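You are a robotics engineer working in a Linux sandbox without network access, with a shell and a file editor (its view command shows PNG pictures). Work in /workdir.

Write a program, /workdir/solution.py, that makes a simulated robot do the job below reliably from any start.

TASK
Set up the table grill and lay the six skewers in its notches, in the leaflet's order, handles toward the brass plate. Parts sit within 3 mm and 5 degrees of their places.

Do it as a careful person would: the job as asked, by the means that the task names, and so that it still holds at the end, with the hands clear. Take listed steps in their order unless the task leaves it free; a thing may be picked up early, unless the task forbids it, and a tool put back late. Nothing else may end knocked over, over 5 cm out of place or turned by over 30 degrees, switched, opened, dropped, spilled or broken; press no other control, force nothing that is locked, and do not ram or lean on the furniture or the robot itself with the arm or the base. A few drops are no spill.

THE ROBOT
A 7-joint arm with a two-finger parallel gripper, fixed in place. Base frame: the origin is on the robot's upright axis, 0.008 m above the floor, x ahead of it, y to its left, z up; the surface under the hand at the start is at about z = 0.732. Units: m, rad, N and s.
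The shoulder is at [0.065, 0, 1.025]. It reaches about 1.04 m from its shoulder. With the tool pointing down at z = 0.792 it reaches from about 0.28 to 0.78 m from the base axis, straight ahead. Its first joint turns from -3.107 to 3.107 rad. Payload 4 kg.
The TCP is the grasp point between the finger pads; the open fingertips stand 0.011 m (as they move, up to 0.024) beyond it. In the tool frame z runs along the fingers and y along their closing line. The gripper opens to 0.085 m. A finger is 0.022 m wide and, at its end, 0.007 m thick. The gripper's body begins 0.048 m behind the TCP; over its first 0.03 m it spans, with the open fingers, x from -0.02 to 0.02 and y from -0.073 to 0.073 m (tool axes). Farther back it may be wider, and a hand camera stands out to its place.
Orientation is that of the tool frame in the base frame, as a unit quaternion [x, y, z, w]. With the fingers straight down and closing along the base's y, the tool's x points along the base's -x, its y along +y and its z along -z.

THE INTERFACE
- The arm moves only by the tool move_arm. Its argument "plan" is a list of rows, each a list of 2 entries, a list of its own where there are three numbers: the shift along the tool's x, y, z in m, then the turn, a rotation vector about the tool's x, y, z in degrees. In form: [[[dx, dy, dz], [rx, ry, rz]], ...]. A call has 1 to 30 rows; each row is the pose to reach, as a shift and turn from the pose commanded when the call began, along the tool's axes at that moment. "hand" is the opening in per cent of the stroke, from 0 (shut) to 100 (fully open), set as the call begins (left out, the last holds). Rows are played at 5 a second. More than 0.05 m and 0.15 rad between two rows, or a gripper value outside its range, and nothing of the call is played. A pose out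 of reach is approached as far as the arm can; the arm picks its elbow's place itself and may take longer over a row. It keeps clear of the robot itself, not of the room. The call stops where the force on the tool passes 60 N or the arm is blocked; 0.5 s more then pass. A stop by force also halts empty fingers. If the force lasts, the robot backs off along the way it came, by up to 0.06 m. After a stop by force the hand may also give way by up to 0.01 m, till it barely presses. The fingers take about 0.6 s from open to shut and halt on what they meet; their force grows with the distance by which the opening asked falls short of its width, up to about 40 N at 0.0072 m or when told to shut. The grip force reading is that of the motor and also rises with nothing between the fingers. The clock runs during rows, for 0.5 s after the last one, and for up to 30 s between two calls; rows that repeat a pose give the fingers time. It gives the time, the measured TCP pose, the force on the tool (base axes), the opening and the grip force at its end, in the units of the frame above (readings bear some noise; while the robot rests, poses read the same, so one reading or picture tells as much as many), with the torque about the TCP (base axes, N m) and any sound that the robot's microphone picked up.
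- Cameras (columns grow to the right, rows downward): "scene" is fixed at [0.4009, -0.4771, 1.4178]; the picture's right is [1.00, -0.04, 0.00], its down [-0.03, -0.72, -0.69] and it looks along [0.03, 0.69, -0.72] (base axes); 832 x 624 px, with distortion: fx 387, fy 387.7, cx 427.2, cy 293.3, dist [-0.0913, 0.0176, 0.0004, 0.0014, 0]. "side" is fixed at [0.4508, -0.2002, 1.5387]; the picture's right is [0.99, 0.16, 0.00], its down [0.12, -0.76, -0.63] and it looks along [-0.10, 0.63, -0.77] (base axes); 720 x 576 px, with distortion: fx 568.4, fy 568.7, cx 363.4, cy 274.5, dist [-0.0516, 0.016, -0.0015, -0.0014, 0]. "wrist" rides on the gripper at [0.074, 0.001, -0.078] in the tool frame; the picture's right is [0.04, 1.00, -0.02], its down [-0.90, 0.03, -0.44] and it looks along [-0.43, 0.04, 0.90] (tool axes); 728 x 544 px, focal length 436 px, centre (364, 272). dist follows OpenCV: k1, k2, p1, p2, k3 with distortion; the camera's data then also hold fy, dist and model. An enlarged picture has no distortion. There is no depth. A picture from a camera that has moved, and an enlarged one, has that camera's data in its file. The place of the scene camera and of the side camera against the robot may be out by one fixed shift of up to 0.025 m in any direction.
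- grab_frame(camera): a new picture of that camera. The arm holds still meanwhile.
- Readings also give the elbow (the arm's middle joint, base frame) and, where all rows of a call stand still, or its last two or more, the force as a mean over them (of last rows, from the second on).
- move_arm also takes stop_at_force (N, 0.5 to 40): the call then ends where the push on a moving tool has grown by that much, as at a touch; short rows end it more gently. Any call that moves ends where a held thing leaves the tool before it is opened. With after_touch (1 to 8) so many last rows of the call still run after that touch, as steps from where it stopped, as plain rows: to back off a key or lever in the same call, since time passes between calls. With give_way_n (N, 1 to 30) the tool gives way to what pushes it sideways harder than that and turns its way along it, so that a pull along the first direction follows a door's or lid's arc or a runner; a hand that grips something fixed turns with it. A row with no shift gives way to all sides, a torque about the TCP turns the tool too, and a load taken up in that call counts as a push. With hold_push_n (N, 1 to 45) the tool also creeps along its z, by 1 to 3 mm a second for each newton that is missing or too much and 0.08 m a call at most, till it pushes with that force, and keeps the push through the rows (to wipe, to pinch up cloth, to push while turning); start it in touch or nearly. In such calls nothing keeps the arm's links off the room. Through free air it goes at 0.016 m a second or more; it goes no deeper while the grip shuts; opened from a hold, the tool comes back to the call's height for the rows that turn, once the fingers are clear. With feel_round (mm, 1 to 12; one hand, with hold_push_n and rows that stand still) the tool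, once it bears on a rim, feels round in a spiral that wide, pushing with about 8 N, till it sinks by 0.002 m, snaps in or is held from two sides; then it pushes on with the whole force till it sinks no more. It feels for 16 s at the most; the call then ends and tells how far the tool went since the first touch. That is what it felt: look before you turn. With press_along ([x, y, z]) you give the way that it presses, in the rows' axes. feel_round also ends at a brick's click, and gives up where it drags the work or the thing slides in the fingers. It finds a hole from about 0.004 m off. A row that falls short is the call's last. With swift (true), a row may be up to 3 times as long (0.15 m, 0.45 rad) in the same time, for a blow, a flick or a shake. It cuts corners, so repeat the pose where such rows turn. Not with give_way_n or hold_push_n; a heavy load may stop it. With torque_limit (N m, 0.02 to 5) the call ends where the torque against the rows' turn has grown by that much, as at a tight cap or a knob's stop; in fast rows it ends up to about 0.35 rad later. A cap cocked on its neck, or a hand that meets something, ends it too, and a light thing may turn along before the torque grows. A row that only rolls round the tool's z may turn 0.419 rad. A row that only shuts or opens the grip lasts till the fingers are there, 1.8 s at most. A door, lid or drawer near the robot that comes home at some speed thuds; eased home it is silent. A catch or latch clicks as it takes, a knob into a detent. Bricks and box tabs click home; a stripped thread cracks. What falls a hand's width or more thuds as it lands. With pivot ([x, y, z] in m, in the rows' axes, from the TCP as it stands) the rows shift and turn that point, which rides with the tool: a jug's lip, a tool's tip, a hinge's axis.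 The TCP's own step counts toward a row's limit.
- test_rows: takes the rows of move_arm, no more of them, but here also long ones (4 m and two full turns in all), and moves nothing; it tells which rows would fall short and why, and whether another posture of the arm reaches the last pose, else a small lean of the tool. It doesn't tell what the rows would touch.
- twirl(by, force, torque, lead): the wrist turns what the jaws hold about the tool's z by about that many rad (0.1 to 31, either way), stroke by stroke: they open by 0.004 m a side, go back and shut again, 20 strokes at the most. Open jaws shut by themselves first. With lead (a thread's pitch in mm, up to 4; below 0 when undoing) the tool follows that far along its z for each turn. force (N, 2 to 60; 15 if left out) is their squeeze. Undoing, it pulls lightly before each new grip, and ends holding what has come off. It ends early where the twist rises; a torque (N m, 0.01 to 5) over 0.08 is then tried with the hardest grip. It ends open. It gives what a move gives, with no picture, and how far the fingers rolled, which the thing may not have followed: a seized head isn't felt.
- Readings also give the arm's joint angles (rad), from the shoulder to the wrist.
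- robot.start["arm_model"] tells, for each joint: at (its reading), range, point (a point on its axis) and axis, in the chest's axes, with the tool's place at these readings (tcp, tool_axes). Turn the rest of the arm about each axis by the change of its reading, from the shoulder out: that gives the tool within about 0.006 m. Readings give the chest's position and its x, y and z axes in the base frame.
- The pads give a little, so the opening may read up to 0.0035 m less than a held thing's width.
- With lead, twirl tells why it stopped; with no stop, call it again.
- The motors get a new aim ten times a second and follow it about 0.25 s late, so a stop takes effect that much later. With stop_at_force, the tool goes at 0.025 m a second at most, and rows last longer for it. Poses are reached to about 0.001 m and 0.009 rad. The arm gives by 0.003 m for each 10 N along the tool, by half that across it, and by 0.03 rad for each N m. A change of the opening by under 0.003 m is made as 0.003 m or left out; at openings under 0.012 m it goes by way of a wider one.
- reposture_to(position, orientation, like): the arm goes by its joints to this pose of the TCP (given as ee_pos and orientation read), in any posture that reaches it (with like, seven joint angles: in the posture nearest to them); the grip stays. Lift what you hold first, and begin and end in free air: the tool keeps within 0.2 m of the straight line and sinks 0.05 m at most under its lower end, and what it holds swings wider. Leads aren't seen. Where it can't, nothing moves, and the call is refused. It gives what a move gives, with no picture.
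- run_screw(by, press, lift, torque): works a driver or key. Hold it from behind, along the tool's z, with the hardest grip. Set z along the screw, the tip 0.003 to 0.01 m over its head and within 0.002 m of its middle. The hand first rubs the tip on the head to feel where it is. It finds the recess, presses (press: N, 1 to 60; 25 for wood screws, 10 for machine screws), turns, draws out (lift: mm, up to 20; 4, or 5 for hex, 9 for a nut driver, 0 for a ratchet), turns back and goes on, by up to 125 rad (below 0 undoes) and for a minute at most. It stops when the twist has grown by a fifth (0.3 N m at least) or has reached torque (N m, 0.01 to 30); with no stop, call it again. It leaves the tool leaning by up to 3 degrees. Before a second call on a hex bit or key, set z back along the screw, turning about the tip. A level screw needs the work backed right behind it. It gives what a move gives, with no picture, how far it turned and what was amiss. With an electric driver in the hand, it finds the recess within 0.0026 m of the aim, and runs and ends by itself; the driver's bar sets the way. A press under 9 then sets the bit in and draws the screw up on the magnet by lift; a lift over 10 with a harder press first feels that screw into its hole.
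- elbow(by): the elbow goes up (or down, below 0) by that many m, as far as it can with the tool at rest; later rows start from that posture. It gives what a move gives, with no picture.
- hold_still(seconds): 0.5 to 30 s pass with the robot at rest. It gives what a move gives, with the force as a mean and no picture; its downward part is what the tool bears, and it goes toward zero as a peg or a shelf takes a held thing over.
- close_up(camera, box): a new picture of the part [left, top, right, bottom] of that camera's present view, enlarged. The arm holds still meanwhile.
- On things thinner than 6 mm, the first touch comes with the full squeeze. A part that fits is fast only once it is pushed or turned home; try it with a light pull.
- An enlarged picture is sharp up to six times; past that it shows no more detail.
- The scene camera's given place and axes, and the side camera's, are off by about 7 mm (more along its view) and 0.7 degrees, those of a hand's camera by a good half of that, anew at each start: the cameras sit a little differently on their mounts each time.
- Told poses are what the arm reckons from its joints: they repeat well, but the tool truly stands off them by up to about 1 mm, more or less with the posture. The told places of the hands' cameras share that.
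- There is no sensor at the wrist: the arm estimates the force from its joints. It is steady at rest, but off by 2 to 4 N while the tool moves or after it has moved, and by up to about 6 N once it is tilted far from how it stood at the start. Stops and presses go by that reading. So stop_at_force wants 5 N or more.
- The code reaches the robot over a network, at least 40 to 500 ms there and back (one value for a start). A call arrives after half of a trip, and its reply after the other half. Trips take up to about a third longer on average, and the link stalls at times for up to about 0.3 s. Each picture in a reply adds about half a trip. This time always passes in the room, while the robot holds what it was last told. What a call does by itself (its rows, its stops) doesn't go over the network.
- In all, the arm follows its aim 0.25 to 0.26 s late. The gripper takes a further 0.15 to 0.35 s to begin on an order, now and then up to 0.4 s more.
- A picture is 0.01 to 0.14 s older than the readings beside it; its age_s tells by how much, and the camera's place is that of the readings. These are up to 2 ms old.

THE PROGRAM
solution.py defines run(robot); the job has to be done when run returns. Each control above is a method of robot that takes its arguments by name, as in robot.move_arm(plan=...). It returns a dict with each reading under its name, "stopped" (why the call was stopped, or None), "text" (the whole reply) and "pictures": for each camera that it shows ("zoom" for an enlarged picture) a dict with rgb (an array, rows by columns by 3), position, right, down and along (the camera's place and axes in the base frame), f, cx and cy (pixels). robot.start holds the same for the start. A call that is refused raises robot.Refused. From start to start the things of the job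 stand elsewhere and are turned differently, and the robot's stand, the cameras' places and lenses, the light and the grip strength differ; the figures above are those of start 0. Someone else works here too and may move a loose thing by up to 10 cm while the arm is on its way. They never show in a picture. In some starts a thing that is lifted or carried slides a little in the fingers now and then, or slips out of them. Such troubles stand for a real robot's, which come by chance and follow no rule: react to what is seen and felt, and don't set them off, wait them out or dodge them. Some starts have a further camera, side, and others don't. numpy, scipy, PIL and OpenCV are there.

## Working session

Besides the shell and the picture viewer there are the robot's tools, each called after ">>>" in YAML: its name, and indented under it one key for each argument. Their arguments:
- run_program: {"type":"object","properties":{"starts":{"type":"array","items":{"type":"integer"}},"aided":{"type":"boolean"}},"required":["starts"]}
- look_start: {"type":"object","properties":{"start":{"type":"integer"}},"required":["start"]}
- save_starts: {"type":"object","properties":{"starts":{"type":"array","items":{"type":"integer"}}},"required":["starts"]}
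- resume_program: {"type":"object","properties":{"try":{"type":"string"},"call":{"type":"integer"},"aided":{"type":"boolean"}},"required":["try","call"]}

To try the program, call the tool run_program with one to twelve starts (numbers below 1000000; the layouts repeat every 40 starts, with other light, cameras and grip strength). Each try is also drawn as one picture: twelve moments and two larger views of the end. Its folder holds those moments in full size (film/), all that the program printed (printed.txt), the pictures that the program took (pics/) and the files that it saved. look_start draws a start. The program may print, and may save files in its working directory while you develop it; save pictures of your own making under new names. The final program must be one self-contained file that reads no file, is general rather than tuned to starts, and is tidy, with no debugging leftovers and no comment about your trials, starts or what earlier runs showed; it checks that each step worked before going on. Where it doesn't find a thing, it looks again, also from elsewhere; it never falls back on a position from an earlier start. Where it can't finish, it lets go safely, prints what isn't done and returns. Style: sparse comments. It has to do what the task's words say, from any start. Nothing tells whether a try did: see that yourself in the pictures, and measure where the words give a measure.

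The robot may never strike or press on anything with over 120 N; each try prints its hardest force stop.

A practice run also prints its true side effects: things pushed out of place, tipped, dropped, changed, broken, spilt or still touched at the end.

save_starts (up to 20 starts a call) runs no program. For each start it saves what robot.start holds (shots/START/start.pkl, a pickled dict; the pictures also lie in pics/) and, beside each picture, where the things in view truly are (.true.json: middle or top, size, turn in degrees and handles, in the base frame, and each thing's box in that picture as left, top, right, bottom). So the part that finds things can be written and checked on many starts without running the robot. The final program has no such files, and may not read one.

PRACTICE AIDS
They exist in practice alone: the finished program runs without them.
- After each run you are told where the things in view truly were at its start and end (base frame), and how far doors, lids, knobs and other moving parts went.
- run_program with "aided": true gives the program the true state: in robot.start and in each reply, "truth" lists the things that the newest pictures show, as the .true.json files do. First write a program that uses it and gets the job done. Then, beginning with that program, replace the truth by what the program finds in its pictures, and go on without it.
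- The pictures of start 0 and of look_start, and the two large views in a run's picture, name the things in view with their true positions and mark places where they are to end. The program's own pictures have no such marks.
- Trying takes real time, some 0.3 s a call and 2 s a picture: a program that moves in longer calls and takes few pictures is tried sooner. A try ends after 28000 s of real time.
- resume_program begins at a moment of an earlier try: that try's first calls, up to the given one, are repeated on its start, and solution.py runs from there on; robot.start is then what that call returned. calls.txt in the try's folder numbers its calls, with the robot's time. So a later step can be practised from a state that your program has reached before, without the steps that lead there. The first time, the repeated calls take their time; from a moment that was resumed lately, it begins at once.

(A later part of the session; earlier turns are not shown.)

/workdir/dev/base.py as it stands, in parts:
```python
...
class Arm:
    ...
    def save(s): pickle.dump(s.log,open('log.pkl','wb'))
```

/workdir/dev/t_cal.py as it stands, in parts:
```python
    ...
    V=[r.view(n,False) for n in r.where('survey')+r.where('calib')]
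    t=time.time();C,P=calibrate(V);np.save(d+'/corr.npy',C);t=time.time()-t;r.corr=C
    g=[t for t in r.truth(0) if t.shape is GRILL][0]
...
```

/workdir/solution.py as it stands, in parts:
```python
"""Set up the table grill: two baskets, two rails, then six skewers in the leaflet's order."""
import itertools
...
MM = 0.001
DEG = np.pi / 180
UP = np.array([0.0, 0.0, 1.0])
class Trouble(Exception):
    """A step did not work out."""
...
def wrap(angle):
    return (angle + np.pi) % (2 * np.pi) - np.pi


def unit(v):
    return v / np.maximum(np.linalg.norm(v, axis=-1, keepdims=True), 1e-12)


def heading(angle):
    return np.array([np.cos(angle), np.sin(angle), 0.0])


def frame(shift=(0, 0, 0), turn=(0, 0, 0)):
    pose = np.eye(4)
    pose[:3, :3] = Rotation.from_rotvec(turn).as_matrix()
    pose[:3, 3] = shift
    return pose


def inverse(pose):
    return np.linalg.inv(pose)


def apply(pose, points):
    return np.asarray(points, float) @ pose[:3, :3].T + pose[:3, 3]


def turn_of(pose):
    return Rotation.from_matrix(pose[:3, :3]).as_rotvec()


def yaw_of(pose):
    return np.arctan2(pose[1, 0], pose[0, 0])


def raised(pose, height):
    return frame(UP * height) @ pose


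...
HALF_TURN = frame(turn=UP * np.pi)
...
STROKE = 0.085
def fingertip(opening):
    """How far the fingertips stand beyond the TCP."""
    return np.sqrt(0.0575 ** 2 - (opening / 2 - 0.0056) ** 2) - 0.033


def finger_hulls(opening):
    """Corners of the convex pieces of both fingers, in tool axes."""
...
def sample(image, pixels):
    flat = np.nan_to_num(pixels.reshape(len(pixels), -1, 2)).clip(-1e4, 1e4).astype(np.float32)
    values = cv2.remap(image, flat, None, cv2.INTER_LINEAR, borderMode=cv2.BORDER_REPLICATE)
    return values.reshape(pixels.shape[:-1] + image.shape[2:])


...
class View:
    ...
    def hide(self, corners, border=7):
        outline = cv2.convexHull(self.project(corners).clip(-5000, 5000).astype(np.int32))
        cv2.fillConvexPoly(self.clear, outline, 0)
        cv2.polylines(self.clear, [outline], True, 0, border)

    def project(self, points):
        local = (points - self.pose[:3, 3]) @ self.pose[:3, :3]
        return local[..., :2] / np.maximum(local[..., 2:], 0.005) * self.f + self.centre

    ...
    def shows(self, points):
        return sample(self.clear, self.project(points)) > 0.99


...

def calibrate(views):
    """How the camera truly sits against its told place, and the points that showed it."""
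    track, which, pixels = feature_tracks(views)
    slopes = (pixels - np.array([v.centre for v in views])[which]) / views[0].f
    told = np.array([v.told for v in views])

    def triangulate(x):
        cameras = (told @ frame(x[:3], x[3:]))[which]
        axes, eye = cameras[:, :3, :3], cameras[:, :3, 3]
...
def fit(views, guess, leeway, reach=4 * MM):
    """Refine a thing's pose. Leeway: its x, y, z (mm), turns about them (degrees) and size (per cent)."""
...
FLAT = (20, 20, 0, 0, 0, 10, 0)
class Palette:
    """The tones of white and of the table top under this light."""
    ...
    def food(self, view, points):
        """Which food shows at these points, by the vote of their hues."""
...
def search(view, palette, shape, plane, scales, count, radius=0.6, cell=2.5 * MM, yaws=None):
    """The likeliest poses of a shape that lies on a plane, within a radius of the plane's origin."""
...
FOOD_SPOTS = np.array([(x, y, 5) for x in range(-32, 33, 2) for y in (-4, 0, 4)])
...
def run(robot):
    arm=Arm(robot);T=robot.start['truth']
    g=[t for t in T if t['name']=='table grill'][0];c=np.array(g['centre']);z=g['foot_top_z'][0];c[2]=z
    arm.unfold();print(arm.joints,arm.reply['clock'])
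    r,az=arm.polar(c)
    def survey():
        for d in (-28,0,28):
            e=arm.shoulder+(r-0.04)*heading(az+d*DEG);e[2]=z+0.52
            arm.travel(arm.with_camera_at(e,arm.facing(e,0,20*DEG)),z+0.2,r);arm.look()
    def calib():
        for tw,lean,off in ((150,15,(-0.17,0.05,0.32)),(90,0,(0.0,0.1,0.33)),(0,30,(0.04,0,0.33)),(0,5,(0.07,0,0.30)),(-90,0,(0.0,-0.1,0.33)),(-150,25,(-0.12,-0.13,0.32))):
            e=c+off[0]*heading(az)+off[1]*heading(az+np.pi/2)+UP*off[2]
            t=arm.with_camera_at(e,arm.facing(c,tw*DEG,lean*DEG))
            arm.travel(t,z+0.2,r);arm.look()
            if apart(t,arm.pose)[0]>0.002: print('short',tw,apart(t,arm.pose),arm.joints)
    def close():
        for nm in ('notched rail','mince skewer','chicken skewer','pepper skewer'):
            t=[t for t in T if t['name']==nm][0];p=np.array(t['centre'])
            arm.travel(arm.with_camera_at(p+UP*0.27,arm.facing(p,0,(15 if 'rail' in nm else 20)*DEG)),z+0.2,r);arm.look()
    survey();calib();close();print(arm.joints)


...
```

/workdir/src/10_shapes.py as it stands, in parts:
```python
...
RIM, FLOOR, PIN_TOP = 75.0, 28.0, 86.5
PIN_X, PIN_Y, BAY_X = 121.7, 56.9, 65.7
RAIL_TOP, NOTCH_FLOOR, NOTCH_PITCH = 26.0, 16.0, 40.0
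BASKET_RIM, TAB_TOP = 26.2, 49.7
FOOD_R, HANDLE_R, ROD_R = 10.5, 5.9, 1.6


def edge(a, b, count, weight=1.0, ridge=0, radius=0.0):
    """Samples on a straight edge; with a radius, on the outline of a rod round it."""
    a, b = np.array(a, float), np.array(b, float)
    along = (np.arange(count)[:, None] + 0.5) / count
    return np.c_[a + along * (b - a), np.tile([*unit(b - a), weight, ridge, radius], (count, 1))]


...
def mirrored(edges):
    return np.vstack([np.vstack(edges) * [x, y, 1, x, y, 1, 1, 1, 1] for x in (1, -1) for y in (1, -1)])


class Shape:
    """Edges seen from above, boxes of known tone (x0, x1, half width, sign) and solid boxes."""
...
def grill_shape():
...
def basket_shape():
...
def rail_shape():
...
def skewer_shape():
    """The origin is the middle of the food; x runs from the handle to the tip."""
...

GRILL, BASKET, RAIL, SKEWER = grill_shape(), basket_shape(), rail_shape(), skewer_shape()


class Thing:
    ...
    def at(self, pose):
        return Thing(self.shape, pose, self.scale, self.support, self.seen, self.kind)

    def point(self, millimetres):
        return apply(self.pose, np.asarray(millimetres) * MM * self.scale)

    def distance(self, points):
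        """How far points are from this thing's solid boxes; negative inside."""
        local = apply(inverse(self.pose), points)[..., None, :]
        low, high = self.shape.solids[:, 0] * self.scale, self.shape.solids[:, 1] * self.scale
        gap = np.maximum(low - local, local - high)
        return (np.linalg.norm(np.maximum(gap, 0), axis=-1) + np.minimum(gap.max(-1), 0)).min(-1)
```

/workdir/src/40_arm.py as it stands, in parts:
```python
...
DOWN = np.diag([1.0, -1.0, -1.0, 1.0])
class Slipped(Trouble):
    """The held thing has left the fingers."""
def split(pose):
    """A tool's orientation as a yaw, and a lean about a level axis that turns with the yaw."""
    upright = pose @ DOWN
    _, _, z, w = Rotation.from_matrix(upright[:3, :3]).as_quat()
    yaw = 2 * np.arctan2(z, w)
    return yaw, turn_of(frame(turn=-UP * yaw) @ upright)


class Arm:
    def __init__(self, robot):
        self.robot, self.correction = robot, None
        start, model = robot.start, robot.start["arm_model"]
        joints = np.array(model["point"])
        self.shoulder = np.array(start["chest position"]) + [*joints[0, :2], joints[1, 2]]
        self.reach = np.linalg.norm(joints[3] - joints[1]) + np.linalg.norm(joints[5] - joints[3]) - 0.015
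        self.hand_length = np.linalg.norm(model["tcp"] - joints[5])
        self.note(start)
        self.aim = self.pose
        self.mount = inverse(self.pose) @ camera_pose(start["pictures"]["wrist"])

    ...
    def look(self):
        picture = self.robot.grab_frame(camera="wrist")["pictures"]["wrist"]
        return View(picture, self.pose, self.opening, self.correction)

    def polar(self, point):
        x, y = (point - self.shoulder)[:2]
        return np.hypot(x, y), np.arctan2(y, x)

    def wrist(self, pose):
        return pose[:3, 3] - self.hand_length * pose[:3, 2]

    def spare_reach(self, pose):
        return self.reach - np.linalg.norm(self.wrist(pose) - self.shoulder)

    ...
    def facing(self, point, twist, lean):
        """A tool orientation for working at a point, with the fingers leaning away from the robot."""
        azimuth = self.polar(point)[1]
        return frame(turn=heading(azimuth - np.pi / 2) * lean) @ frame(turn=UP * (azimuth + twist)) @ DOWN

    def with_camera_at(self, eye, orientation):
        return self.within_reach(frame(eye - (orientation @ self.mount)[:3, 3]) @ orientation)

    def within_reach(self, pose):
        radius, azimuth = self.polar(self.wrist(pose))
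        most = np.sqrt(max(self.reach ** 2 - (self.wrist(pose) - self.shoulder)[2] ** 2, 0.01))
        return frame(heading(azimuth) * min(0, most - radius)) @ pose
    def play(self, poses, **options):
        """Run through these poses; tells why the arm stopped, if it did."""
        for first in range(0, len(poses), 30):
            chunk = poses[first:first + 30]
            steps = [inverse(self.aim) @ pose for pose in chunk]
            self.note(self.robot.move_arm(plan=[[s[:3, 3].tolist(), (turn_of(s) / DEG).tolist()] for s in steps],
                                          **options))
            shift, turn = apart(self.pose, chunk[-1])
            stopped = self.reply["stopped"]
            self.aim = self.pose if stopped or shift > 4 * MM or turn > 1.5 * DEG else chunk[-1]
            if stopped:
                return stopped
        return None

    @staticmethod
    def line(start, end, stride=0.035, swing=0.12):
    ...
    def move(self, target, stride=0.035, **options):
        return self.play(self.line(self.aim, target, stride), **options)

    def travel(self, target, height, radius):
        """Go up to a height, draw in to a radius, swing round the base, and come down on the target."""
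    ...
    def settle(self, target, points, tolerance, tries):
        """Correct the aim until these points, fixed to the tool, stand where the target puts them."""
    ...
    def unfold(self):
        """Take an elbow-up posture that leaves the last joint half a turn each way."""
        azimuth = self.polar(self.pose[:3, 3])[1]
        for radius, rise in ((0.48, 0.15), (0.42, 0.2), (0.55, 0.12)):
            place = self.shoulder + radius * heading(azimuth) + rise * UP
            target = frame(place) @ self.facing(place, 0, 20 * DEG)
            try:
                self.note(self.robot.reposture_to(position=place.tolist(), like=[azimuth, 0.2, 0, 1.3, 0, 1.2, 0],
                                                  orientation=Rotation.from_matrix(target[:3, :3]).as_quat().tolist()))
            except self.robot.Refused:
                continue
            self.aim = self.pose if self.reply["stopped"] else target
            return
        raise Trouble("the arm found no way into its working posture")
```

View /workdir/view/a.jpg

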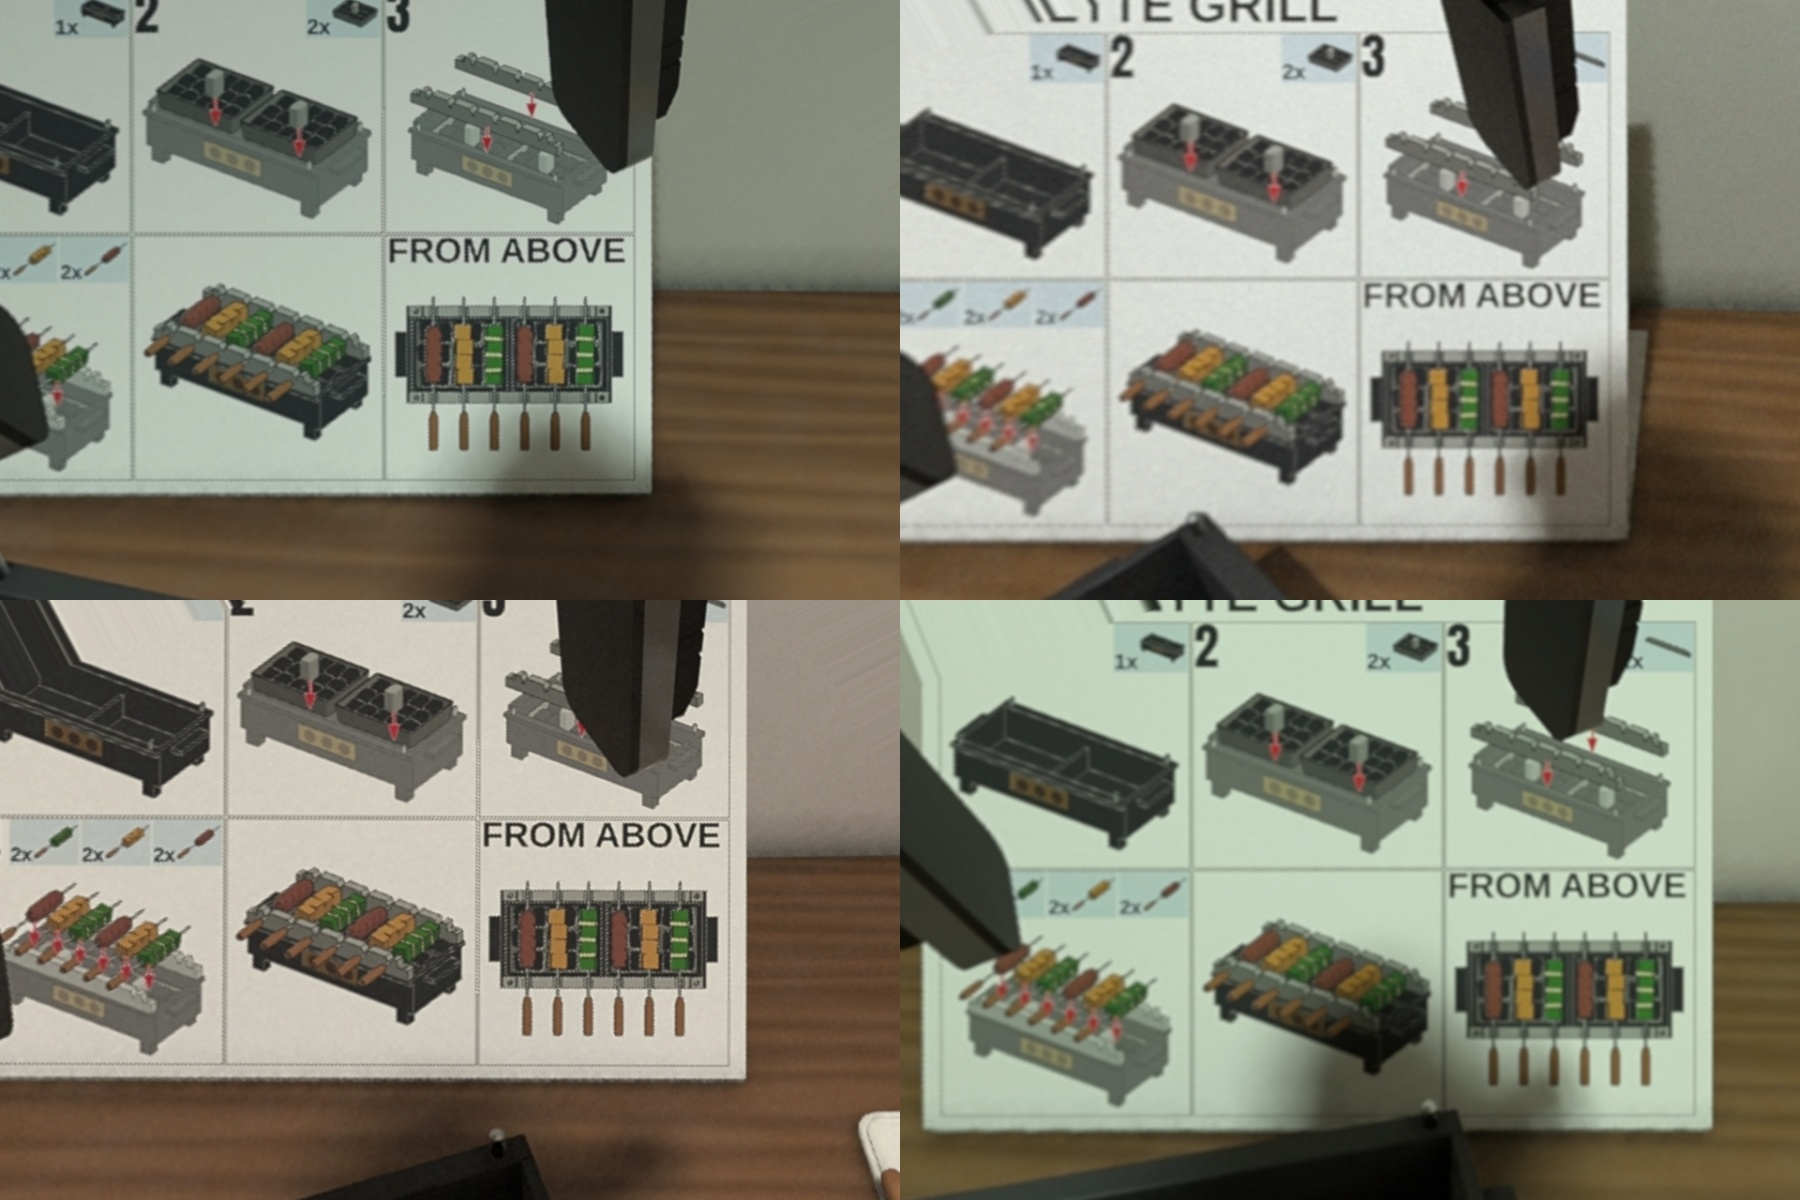

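```bash
cd /workdir && python - <<'E'
s=open('src/10_shapes.py').read()
s=s.replace('''GRILL, BASKET, RAIL, SKEWER = grill_shape(), basket_shape(), rail_shape(), skewer_shape()
''','''def leaflet_shape():
    """The leaflet's drawing of the finished grill from above, with the whole sheet as its solid."""
    edges = [mirrored([edge((0, 63.5, 0), (132, 63.5, 0), 14), edge((134.3, 32, 0), (134.3, 62, 0), 5),
                       edge((149.4, 0, 0), (149.4, 28, 0), 5)])]
    for x in NOTCHES:
        edges += [edge((x + side * HANDLE_R, -122, 0), (x + side * HANDLE_R, -86, 0), 5) for side in (1, -1)]
        edges += [edge((x + side * FOOD_R, -32, 0), (x + side * FOOD_R, 32, 0), 5, 0.5) for side in (1, -1)]
    return Shape("leaflet", np.vstack(edges), (0,), "food", [(-110, 110, 35, 1), (-150, 150, 60, -1)],
                 [((-860, -190, -100), (200, 590, 0))], 360)


GRILL, BASKET, RAIL, SKEWER, LEAFLET = grill_shape(), basket_shape(), rail_shape(), skewer_shape(), leaflet_shape()
''')
s=s.replace('''FOOD_R, HANDLE_R, ROD_R = 10.5, 5.9, 1.6
''','''FOOD_R, HANDLE_R, ROD_R, PLATE_FLOOR, PLATE_RIM = 10.5, 5.9, 1.6, 4.3, 6.3
NOTCHES = (np.arange(6) - 2.5) * NOTCH_PITCH
''')
open('src/10_shapes.py','w').write(s)

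s=open('src/40_arm.py').read()
s=s.replace('''        azimuth = self.polar(self.pose[:3, 3])[1]
        for radius, rise in ((0.48, 0.15), (0.42, 0.2), (0.55, 0.12)):
            place = self.shoulder + radius * heading(azimuth) + rise * UP
''','''        here = np.clip(self.polar(self.pose[:3, 3])[1], -80 * DEG, 80 * DEG)
        for share, (radius, rise) in itertools.product((1, 0.7, 0.4), ((0.48, 0.15), (0.55, 0.2))):
            azimuth = share * here
            place = self.shoulder + radius * heading(azimuth) + rise * UP
''')
s=s.replace('''        self.robot, self.correction = robot, None
''','''        self.robot, self.correction, self.held_width = robot, None, None
''')
s=s.replace('''joints[5] - joints[3]) - 0.015''','''joints[5] - joints[3]) - 0.004''')
s=s.replace('''            if stopped:
                return stopped
        return None

    @static''','''            if self.held_width and self.opening < self.held_width / 2:
                raise Slipped("the part slipped out of the fingers")
            if stopped:
                return stopped
        return None

    @static''')
s=s.replace('''    def with_camera_at(self, eye, orientation):
        return self.within_reach(frame(eye - (orientation @ self.mount)[:3, 3]) @ orientation)

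    def within_reach(self, pose):
        radius, azimuth = self.polar(self.wrist(pose))
        most = np.sqrt(max(self.reach ** 2 -''','''    def with_camera_at(self, eye, orientation):
        return self.within_reach(frame(eye - (orientation @ self.mount)[:3, 3]) @ orientation, 0.012)

    def within_reach(self, pose, spare=0.0):
        radius, azimuth = self.polar(self.wrist(pose))
        most = np.sqrt(max((self.reach - spare) ** 2 -''')
open('src/40_arm.py','w').write(s)
E
cat > src/50_scene.py <<'E'


# ---------------------------------------------------------------- what stands where

USUAL_TABLE = 0.735
SIZES = (0.89, 0.93, 0.97, 1.01, 1.05)
SURE = {GRILL: 0.55, BASKET: 0.75, RAIL: 0.72, SKEWER: 0.58}
CLEAR = 0.135


def fit_plane(points):
    """The leaning plane that holds most of the points; x is level, z points up and out."""
    trios = points[np.random.default_rng(0).integers(len(points), size=(3, 3000))]
    normals = unit(np.cross(trios[1] - trios[0], trios[2] - trios[0]))
    near = np.abs(normals @ points.T - (normals * trios[0]).sum(1)[:, None]) < 2 * MM
    points = points[near[np.argmax(near.sum(1) * (np.abs(np.abs(normals[:, 2]) - 0.5) < 0.4))]]
    normal = np.linalg.svd(points - points.mean(0))[2][2]
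    normal *= np.sign(normal[2])
    level, plane = unit(np.cross(UP, normal)), frame(points.mean(0))
    plane[:3, :3] = np.c_[level, np.cross(normal, level), normal]
    return plane


def distinct(things):
    """Of things that would lie in one another, keep the best seen."""
    kept = []
    for thing in sorted(things, key=lambda t: -t.support * t.seen):
        if all(other.distance(thing.place) > 3 * MM and thing.distance(other.place) > 3 * MM for other in kept):
            kept.append(thing)
    return kept


class Scene:
    """The grill's frame has the brass plate on its -y side."""

    def __init__(self, arm):
        self.arm, self.table, self.loose = arm, USUAL_TABLE, []
        self.grill = self.leaflet = self.palette = self.scale = None

    def go(self, target, above=0.0):
        """Travel with the TCP this far above the height that clears everything but the leaflet."""
        radius = self.arm.polar(self.grill.place)[0] - 0.08 if self.grill else 0.5
        if self.arm.travel(target, self.table + CLEAR + above, max(radius, 0.36)):
            raise Trouble("the arm was stopped on its way")

    def look_from(self, eye, orientation):
        self.go(self.arm.with_camera_at(eye, orientation), 0.03)
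        return self.arm.look()

    def overview(self, azimuth, radius):
        eye = np.array([*(self.arm.shoulder + radius * heading(azimuth))[:2], self.table + 0.52])
        return self.look_from(eye, self.arm.facing(eye, 0, 26 * DEG))

    def find_grill(self):
        here, views, found = self.arm.polar(self.arm.pose[:3, 3])[1], [], []
        for azimuth in sorted(np.arange(-40, 111, 30) * DEG, key=lambda a: abs(a - here) + 0.6 * abs(a - 0.6)):
            view = self.overview(azimuth, 0.56)
            views.append(view)
            self.palette = Palette(views, self.table)
            guesses = search(view, self.palette, GRILL, frame([*view.pose[:2, 3], self.table]), SIZES, 3)
            found += [fit([view], guess, (20, 20, 0, 0, 0, 10, 3)) for guess in guesses]
            self.grill = max(found, key=lambda t: t.support * t.seen, default=None)
            dbg('grill', [(round(g.support, 2), round(f.support, 2), round(f.seen, 2)) for g, f in zip(guesses, found[-3:])])
            if self.grill and self.grill.support * self.grill.seen > 0.68:
                break
        if not self.grill or self.grill.support < SURE[GRILL]:
            raise Trouble("the grill was not found")

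    def measure(self):
        """Look at the grill from all round, to calibrate the camera and to read the leaflet."""
        arm, centre = self.arm, self.grill.place
        radius, azimuth = arm.polar(centre)
        out, left = heading(azimuth), heading(azimuth + np.pi / 2)
        if self.grill.pose[:3, 1] @ out < 0:
            self.grill.pose = self.grill.pose @ HALF_TURN
        front = -self.grill.pose[:3, 1]
        askew = wrap(yaw_of(self.grill.pose) + np.pi / 2 - azimuth)
        side = -1 if askew > 0 else 1
        wide = [self.overview(azimuth + turn * DEG, radius - 0.04) for turn in (30, 0, -30)]
        stations = [(-90, 0, -0.1 * side * left + 0.33 * UP), (0, 12, 0.05 * out + 0.30 * UP),
                    (90, 0, 0.1 * side * left + 0.33 * UP), (130, 15, -0.1 * out + 0.16 * side * left + 0.36 * UP),
                    (165, 12, -0.04 * out - 0.08 * left + 0.37 * UP), (165, 22, -0.14 * out + 0.04 * left + 0.31 * UP),
                    (min(165, 180 - abs(askew) / DEG), 5, 0.22 * front + 0.28 * UP)]
        near = [self.look_from(centre + offset, arm.facing(centre + offset, side * twist * DEG, lean * DEG))
                for twist, lean, offset in stations]
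        arm.correction, points = calibrate(wide + near)
        self.palette = Palette(wide, self.table)
        guesses = [guess for rise in (-0.012, 0, 0.012, 0.024)
                   for guess in search(near[1], self.palette, GRILL, raised(self.grill.pose, rise), SIZES, 1, 0.22,
                                       yaws=np.arange(-4, 5, 2) * DEG)]
        fits = [fit(wide + near[:3], guess, (20, 20, 20, 0, 0, 10, 5), 6 * MM) for guess in guesses]
        self.grill = fit(near, max(fits, key=lambda t: t.support), (5, 5, 5, 0, 0, 2, 2), 2 * MM)
        self.table, self.scale = self.grill.place[2], self.grill.scale
        dbg('calib', len(points), (arm.correction * 1e3).round(1), [round(f.support, 2) for f in fits], chk(self.grill))
        if self.grill.support < SURE[GRILL]:
            raise Trouble("the grill could not be measured")
        if not self.brass_in_front(near[-1]):
            self.grill.pose = self.grill.pose @ HALF_TURN
        self.loose = distinct([t for view in wide for shape in (BASKET, RAIL, SKEWER) for t in self.spot(view, shape)])
        dbg('loose', *[chk(t) for t in self.loose], sep='\n      ')
        return self.read_leaflet(near[3:], points)

    def brass_in_front(self, view):
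        spots = self.grill.point([(x, -57, z) for x in range(-30, 31, 3) for z in range(30, 66, 3)])
        colour = sample(cv2.blur(view.tones, (3, 3)), view.project(spots)) - self.palette.white
        dbg('brass', np.mean(colour[:, 2] > 0.3), view.shows(spots).mean(), np.percentile(colour[:, 2], [10, 50, 75, 90]).round(2))
        return np.mean(colour[:, 2] > 0.3) > 0.15

    def read_leaflet(self, views, points):
        gap = self.grill.distance(points)
        points = points[(points[:, 2] > self.table + 0.015) & (gap > 0.02) & (gap < 0.45)]
        if len(points) < 12:
            raise Trouble("the leaflet was not found")
        plane = fit_plane(points)
        guesses = [guess for view in views for guess in search(view, self.palette, LEAFLET, plane,
                                                               np.arange(0.34, 0.48, 0.008), 1, 0.35, 1.2 * MM, [0])]
        self.leaflet = max((fit(views, guess, (9, 9, 1, 0, 0, 2, 3), 2 * MM) for guess in guesses),
                           key=lambda t: t.support * t.seen)
        readings = [tuple(self.palette.food(view, self.leaflet.point(FOOD_SPOTS[:, [1, 0, 2]] * [1, 1, 0] + [x, 0, 0]))
                          for x in NOTCHES) for view in views]
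        dbg('leaflet', [round(g.support, 2) for g in guesses], self.leaflet.support, self.leaflet.scale, [''.join(str(k)[0] for k in r) for r in readings])
        readings = [reading for reading in readings if all(reading)]
        if not readings or self.leaflet.support < 0.6:
            raise Trouble("the leaflet could not be read")
        return max(readings, key=readings.count)

    def spot(self, view, shape, radius=0.6):
        """The parts of this shape that a view shows lying on the table or on a plate."""
        height = self.table + (shape is SKEWER) * (PLATE_FLOOR + FOOD_R) * MM * self.scale
        found = []
        for guess in search(view, self.palette, shape, frame([*view.pose[:2, 3], height]), [self.scale],
                            10 if shape is SKEWER else 5, radius):
            thing = fit([view], guess, FLAT)
            if shape is SKEWER:
                thing.kind = self.palette.food(view, thing.point(FOOD_SPOTS)) if guess.support > 0.4 else None
            if thing.kind and thing.support > SURE[shape] and thing.seen > 0.7 and self.grill.distance(thing.place) > 0:
                found.append(thing)
        return distinct(found)

    def look_down_on(self, point, height):
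        eye = point + UP * height
        return self.look_from(eye, self.arm.facing(point, 0, 20 * DEG))

    def check_grill(self, view):
        grill = fit([view], self.grill, (3, 3, 0, 0, 0, 1, 0), 2.5 * MM)
        dbg('check grill', chk(grill))
        if grill.support > 0.4:
            self.grill = grill
E
cat > src/60_grasp.py <<'E'


# ---------------------------------------------------------------- choosing a grasp

class Grip:
    """How a part may be taken, in its own mm and degrees; the first of each choice is the best."""

    def __init__(self, width, floor, entry, yaws, spots, openings, leans, rolls=(0,), tilts=(0,)):
        self.width, self.floor, self.entry = width, floor, entry
        self.yaws, self.spots, self.openings = yaws, spots, openings
        self.leans, self.rolls, self.tilts = leans, rolls, tilts


GRIPS = {BASKET: Grip(14, 30, RIM - FLOOR, (90, -90), (0,), (36,), range(-24, 25, 6)),
         RAIL: Grip(14, 4, PIN_TOP - RIM, (0, 180), (0, 40, -40), (34, 22), range(-24, 25, 6),
                    tilts=(0, 1.5, -1.5, 3, -3, 4, -4, 5, -5, 6, -6)),
         SKEWER: Grip(2 * HANDLE_R, -6, RAIL_TOP - NOTCH_FLOOR, (0, 180), (-102, -94, -110), (26, 19),
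                      range(-42, 43, 6), rolls=(0, 7, -7))}


def hand_points(opening):
    """Points on the fingers, the gripper's body and the camera, in tool axes."""
    points = [a + (b - a) * share for hull in finger_hulls(opening)
              for a, b in itertools.combinations(hull, 2) for share in (0, 0.5, 1)]
    points += [radius * heading(a * DEG) + z * UP for a in range(0, 360, 45)
               for radius, z in ((0.042, -0.09), (0.05, -0.16), (0.055, -0.24), (0.06, -0.32))]
    points += itertools.product((-0.075, 0.1), (-0.045, 0, 0.045), (-0.07, -0.13))
    return np.unique(np.round(points, 4), axis=0)


class Grasp:
    def __init__(self, hold, opening, cost):
        self.hold, self.opening, self.cost = hold, opening, cost


def grasps(thing):
    """All ways to take a thing; a hold is the tool's pose in the thing's frame."""
    grip, size = GRIPS[thing.shape], MM * thing.scale
    tip = fingertip(grip.width * size)
    for yaw, spot, opening, lean, roll in itertools.product(grip.yaws, grip.spots, grip.openings, grip.leans,
                                                            grip.rolls):
        hold = (frame((spot * size, 0, 0), (roll * DEG, 0, 0)) @ frame(UP * (grip.floor + 6) * size, UP * yaw * DEG)
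                @ frame(turn=(0, lean * DEG, 0)) @ DOWN)
        corners = apply(hold, [(x, y, tip) for x in (-0.011, 0.011) for y in (-0.009, 0.009)])
        hold = hold @ frame(UP * (grip.floor * size - corners[:, 2].min()) / hold[2, 2])
        cost = (lean / 20) ** 2 + abs(roll) / 4 + abs(spot - grip.spots[0]) / 12 + (opening != grip.openings[0])
        yield Grasp(hold, opening * MM, cost)


def awkwardness(arm, options, pose, obstacles, entry):
    """What each grasp costs at a thing's pose for want of reach, of room and of play in the wrist."""
    tools = np.array([pose @ grasp.hold for grasp in options])
    hands = {opening: hand_points(opening) for opening in {grasp.opening for grasp in options}}
    near = [thing for thing in obstacles if thing.distance(pose[:3, 3]) < 0.4]
    costs = []
    for tool, grasp in zip(tools, options):
        spare = min(arm.spare_reach(raised(tool, entry)), arm.polar(arm.wrist(tool))[0] - 0.2)
        if spare < 0:
            costs.append(100 - spare / MM)
            continue
        points = apply(tool, hands[grasp.opening])
        room = min([thing.distance(points).min() for thing in near], default=1)
        costs.append(np.interp(spare, (0, 0.004, 0.02), (5, 2, 0))
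                     + np.interp(room, (-0.05, -0.002, 0, 0.002, 0.006), (500, 50, 8, 3, 0))
                     + np.interp(abs(arm.twist(tool)) / DEG, (0, 160, 172, 180), (0, 0.3, 3, 8)))
    return np.array(costs)
E
cat > src/70_job.py <<'E'


# ---------------------------------------------------------------- the job

class Slot:
    def __init__(self, name, shape, kind, place, yaw):
        self.name, self.shape, self.kind, self.place, self.yaw = name, shape, kind, np.array(place), yaw
        self.part = None

    def pose(self, grill):
        return grill.pose @ frame(self.place * MM * grill.scale, UP * self.yaw * DEG)


class Job:
    def __init__(self, robot):
        self.arm = Arm(robot)
        self.scene = Scene(self.arm)
        self.slots = []

    def prepare(self):
        self.arm.unfold()
        self.scene.find_grill()
        order = self.scene.measure()
        self.slots = [Slot("a basket", BASKET, "basket", (x, 0, FLOOR), 0) for x in (-BAY_X, BAY_X)]
        self.slots += [Slot("a rail", RAIL, "rail", (0, y, RIM), 0) for y in (PIN_Y, -PIN_Y)]
        self.slots += [Slot(f"skewer {i + 1} ({kind})", SKEWER, kind, (NOTCHES[i], 0, RIM + NOTCH_FLOOR + ROD_R), 90)
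                       for i, kind in enumerate(order)]

    def plan(self, thing, slot):
        scene, grip = self.scene, GRIPS[thing.shape]
        options = list(grasps(thing))
        others = [t for t in scene.loose if t is not thing] + [scene.leaflet]
        taking = [grasp.cost for grasp in options] + awkwardness(self.arm, options, thing.pose, others + [scene.grill], 0.02)
        plans = []
        for turn, tilt in itertools.product(range(0, 360, thing.shape.turns), grip.tilts):
            seat = frame(turn=UP * turn * DEG) @ frame(turn=(tilt * DEG, 0, 0))
            costs = taking + 3 * abs(tilt) + awkwardness(self.arm, options, slot.pose(scene.grill) @ seat,
                                                         [scene.leaflet], (grip.entry + 4) * MM)
            plans.append((costs.min(), options[costs.argmin()], seat))
        return min(plans, key=lambda plan: plan[0])

    def locate(self, thing):
        scene = self.scene
        middle = thing.point((-25 * (thing.shape is SKEWER), 0, 0))
        view = scene.look_down_on(middle, 0.29)
        found = scene.spot(view, thing.shape, 0.3)
        scene.loose = found + [t for t in scene.loose if t.shape is not thing.shape or min([f.distance(t.place) for f in found] + [1]) > 0.005 and t is not thing]
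        same = [t for t in found if t.kind == thing.kind]
        if not same:
            raise Trouble(f"the {thing.kind} is gone")
        return min(same, key=lambda t: np.linalg.norm(t.place - thing.place))

    def take(self, thing, grasp):
        arm, scene, grip = self.arm, self.scene, GRIPS[thing.shape]
        scene.go(arm.within_reach(raised(thing.pose @ grasp.hold, 0.06)), 0.03)
        view = arm.look()
        scene.loose.remove(thing)
        thing = fit([view], thing, (3, 3, 0, 0, 0, 2, 0), 3 * MM)
        dbg('hover', chk(thing))
        target = thing.pose @ grasp.hold
        arm.move(arm.within_reach(raised(target, 0.03)), hand=100 * grasp.opening / STROKE)
        if arm.move(target, 4 * MM, stop_at_force=8):
            raise Trouble("the fingers met something")
        arm.grip(0)
        dbg('width', arm.opening, arm.reply['gripper_force'], arm.reply['force'], (inverse(target) @ arm.pose)[:3, 3] * 1e3)
        arm.held_width = arm.opening
        held = thing.at(inverse(arm.pose) @ thing.pose)
        self.inspect(arm.look(), held)
        arm.move(arm.within_reach(raised(target, 0.03)), 0.01)
        return held

    def inspect(self, view, held):
        leeway = (1, 3, 3, 3, 0.3, 0.5, 0) if held.shape is BASKET else (3, 1, 3, 0, 3, 1, 0)
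        seen = fit([view], held.at(view.tool @ held.pose), leeway, 2.5 * MM)
        d = inverse(view.tool @ held.pose) @ seen.pose
        dbg('in hand', (d[:3, 3] * 1e3).round(1), (turn_of(d) / DEG).round(1), chk(seen))
        for low, high in held.shape.solids:
            view.hide(apply(seen.pose, np.array(list(itertools.product(*zip(low, high)))) * held.scale))
        return seen.at(inverse(view.tool) @ seen.pose)

    def put(self, held, grasp, slot, seat):
        arm, scene, grip = self.arm, self.scene, GRIPS[held.shape]
        entry = grip.entry * MM * scene.scale

        def target(height):
            return arm.within_reach(raised(slot.pose(scene.grill) @ seat @ inverse(held.pose), height))

        scene.go(target(entry + 0.09), grasp.hold[2, 3])
        view = arm.look()
        held = self.inspect(view, held)
        scene.check_grill(view)
        arm.move(target(entry + 0.015), 0.025)
        view = arm.look()
        held = self.inspect(view, held)
        scene.check_grill(view)
        arm.move(target(entry + 0.003), 0.006)
        ends = apply(held.pose, [(-0.12, 0, 0), (0.12, 0, 0)])
        arm.settle(target(entry + 0.003), ends, 0.5 * MM, 3)
        dbg('settled', ((apply(arm.pose, ends) - apply(target(entry + 0.003), ends)) * 1e3).round(1).tolist(), arm.reply['force'], arm.reply['moment'])
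        stopped = arm.move(raised(arm.aim, -entry - 0.004), 2.5 * MM, stop_at_force=8)
        dbg('down', stopped, ((apply(arm.pose, ends) - apply(target(0), ends)) * 1e3).round(1).tolist(), arm.reply['force'], arm.reply['moment'])
        self.inspect(arm.look(), held)
        arm.held_width = None
        arm.grip(grasp.opening)
        arm.move(arm.within_reach(raised(arm.aim, 0.04)), 0.015)
        arm.grip(STROKE)

    def fill(self, slot):
        scene = self.scene
        choices = [t for t in scene.loose if t.kind == slot.kind]
        thing = self.locate(min(choices, key=lambda t: self.plan(t, slot)[0]))
        cost, grasp, seat = self.plan(thing, slot)
        dbg('==', slot.name, chk(thing), 'cost %.1f' % cost, (split(grasp.hold)[1] / DEG).round(), (grasp.hold[:3, 3] * 1e3).round(), grasp.opening, (turn_of(seat) / DEG).round())
        held = self.take(thing, grasp)
        self.put(held, grasp, slot, seat)
        view = scene.look_down_on(scene.grill.place, 0.36)
        scene.check_grill(view)
        slot.part = fit([view], held.at(slot.pose(scene.grill)), (5, 5, 0, 0, 0, 3, 0))
        d = inverse(slot.pose(scene.grill)) @ slot.part.pose
        dbg('placed', (d[:3, 3] * 1e3).round(1), (turn_of(d) / DEG).round(1), chk(slot.part))


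def run(robot):
    job = Job(robot)
    job.prepare()
    for slot in job.slots:
        try:
            job.fill(slot)
        except Trouble as trouble:
            dbg('TROUBLE', trouble, job.arm.reply['text'][:600])
            job.arm.held_width = None
            job.arm.look()
            job.arm.grip(0.03)
            job.arm.move(job.arm.within_reach(raised(job.arm.aim, 0.1)))
            job.arm.grip(STROKE)
            job.arm.look()
E
cat > dev/wrap.py <<'E'


# ---- dev wrapper
import pickle as _pickle, time as _time, sys as _sys
_run = run
def truth_things(T,k=None):
    out=[]
    for t in T or []:
        n=t['name']
        sh=GRILL if n=='table grill' else BASKET if 'basket' in n else RAIL if 'rail' in n else SKEWER if 'skewer' in n else None
        if sh is None: continue
        if sh is SKEWER: P=frame(t['centre'],UP*(t['yaw']+90)*DEG)@frame((0.0252*k,0,0))
        else: P=frame([*t['centre'][:2],t['foot_top_z'][0]],UP*t['yaw']*DEG)
        out.append(Thing(sh,P,k,kind=n.split()[0] if sh is SKEWER else None));out[-1].tilt=t['tilt'];out[-1].raw=t
    return out
def chk(a):
    s = '%s s%.2f v%.2f' % (a.kind, a.support, a.seen)
    T = [t for t in truth_things(_L.truth, _L.k or 1) if t.shape is a.shape] 
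    T += [t for t in _L.old if t.shape is a.shape and all(np.linalg.norm(u.place - a.place) > 0.03 for u in T)]
    if not T: return s + ' @%s' % np.r_[a.place * 1e3, yaw_of(a.pose) / DEG].round(1)
    t = min(T, key=lambda t: np.linalg.norm(t.place - a.place))
    d = inverse(t.pose) @ a.pose; y = wrap(yaw_of(d) * 360 / a.shape.turns) * a.shape.turns / 360
    return s + ' err%s%s%s' % (np.r_[d[:3, 3] * 1e3, y / DEG].round(1), ' tilt%d' % t.tilt if t.tilt else '', '' if t.kind == a.kind else ' WRONG KIND')
class _Log:
    def __init__(s, robot):
        s._r = robot; s.start = robot.start; s.Refused = robot.Refused; s.log = []; s.n = 0; s.truth = s.k = None; s.old = []; s.lines = []
        s._add('start', {}, robot.start)
    def _add(s, name, kw, r):
        f = _sys._getframe(2); st = []
        while f and f.f_code.co_name != 'run': st.append(f.f_code.co_name); f = f.f_back
        e = {k: v for k, v in r.items() if k != 'pictures'}
        e['pictures'] = {k: {a: b for a, b in v.items() if a != 'rgb'} for k, v in r.get('pictures', {}).items()}
        s.log.append(dict(name=name, kw=kw, reply=e, stack=[x for x in st[::-1] if x[0] != '<'], n=s.n, t=_time.time()))
        if r.get('truth'):
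            s.truth = r['truth']
            for t in s.truth:
                if t['name'] == 'table grill' and not s.k: s.k = t['size'][0] / 0.3
            if s.n < 35 and s.k and e['pictures']: s.old += truth_things(s.truth, s.k)
        if r.get('stopped'): s.lines.append('[%d] STOP %s %s' % (s.n, r['stopped'], s.log[-1]['stack'][-4:]))
        for l in r.get('text', '').split('\n'):
            if 'sound' in l or 'heard' in l: s.lines.append('[%d] SOUND %s' % (s.n, l[:200]))
    def __getattr__(s, name):
        def call(**kw):
            s.n += 1
            try: r = getattr(s._r, name)(**kw)
            except s.Refused as e: dbg('REFUSED', name, e); raise
            s._add(name, kw, r); return r
        return call
def dbg(*a, sep=' '): _L.lines.append(('[%d] ' % _L.n + sep.join(map(str, a))).replace('np.float64', ''))
def run(robot):
    global _L
    _L = _Log(robot); t = _time.time(); c = _time.process_time()
    np.set_printoptions(suppress=True, linewidth=200)
    _cal = calibrate
    def _save(views):
        r = _cal(views); np.save('corr.npy', r[0]); return r
    globals()['calibrate'] = _save
    try: _run(_L)
    finally:
        _pickle.dump(_L.log, open('log.pkl', 'wb'))
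        open('dbg.txt', 'w').write('\n'.join(_L.lines) + '\n')
        print('real %.0f s, cpu %.0f s, %d calls' % (_time.time() - t, _time.process_time() - c, _L.n))
E
cat > dev/build.sh <<'E'
#!/bin/bash
cd /workdir
if [ "$1" = final ]; then cat src/*.py | grep -v '^\s*dbg(' > solution.py; else cat src/*.py dev/wrap.py > solution.py; fi
python -m pyflakes solution.py 2>/dev/null; python -c "import ast;ast.parse(open('solution.py').read())"
E
chmod +x dev/build.sh; dev/build.sh
```

```text
(no output)
```

>>> run_program:
  starts: [0]
  aided: true

```text
start 0: the program ran to its end; ended at 423 s after 263 calls; force stops 0; side effects: skewer kefta0 broken; skewer kefta1 broken; skewer chicken1 broken; picture: runs/006_start0/film.png
truly, at the start (base frame, m): table grill middle [0.366, 0.538, 0.773], turned -21.0 degrees; charcoal basket middle [-0.001, 0.569, 0.756], turned 35.0 degrees; charcoal basket middle [0.541, 0.181, 0.756], turned 139.0 degrees; notched rail middle [0.22, 0.373, 0.744], turned -34.0 degrees; notched rail middle [0.254, 0.421, 0.744], turned -45.0 degrees; mince skewer middle [0.195, 0.693, 0.746], turned -34.0 degrees; chicken skewer middle [0.561, 0.377, 0.746], turned 149.0 degrees; pepper skewer middle [0.091, 0.737, 0.746], turned 139.0 degrees; mince skewer middle [0.643, 0.338, 0.746], turned 142.0 degrees; chicken skewer middle [0.13, 0.7, 0.746], turned 144.0 degrees; pepper skewer middle [0.605, 0.383, 0.746], turned 156.0 degrees; oblong plate middle [0.14, 0.712, 0.735], turned -36.0 degrees
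truly, at the end (base frame, m): table grill middle [0.366, 0.538, 0.773], turned -21.0 degrees; charcoal basket middle [0.425, 0.516, 0.781], turned -21.0 degrees; charcoal basket middle [0.307, 0.562, 0.781], turned 159.0 degrees; notched rail middle [0.347, 0.488, 0.822], turned 158.0 degrees; notched rail middle [0.386, 0.589, 0.816], turned 159.0 degrees; mince skewer middle [0.268, 0.55, 0.828], turned 32.0 degrees; chicken skewer middle [0.411, 0.497, 0.823], turned -21.0 degrees; pepper skewer middle [0.342, 0.525, 0.825], turned -26.0 degrees; mince skewer middle [0.378, 0.517, 0.823], turned 12.0 degrees; chicken skewer middle [0.305, 0.541, 0.827], turned -10.0 degrees; pepper skewer middle [0.448, 0.485, 0.821], turned -20.0 degrees; grill leaflet middle [0.466, 0.807, 0.864], turned -33.0 degrees; oblong plate middle [0.14, 0.713, 0.735], turned -36.0 degrees; oblong plate middle [0.617, 0.374, 0.735], turned -26.0 degrees
real 315 s, cpu 28 s, 263 calls
```

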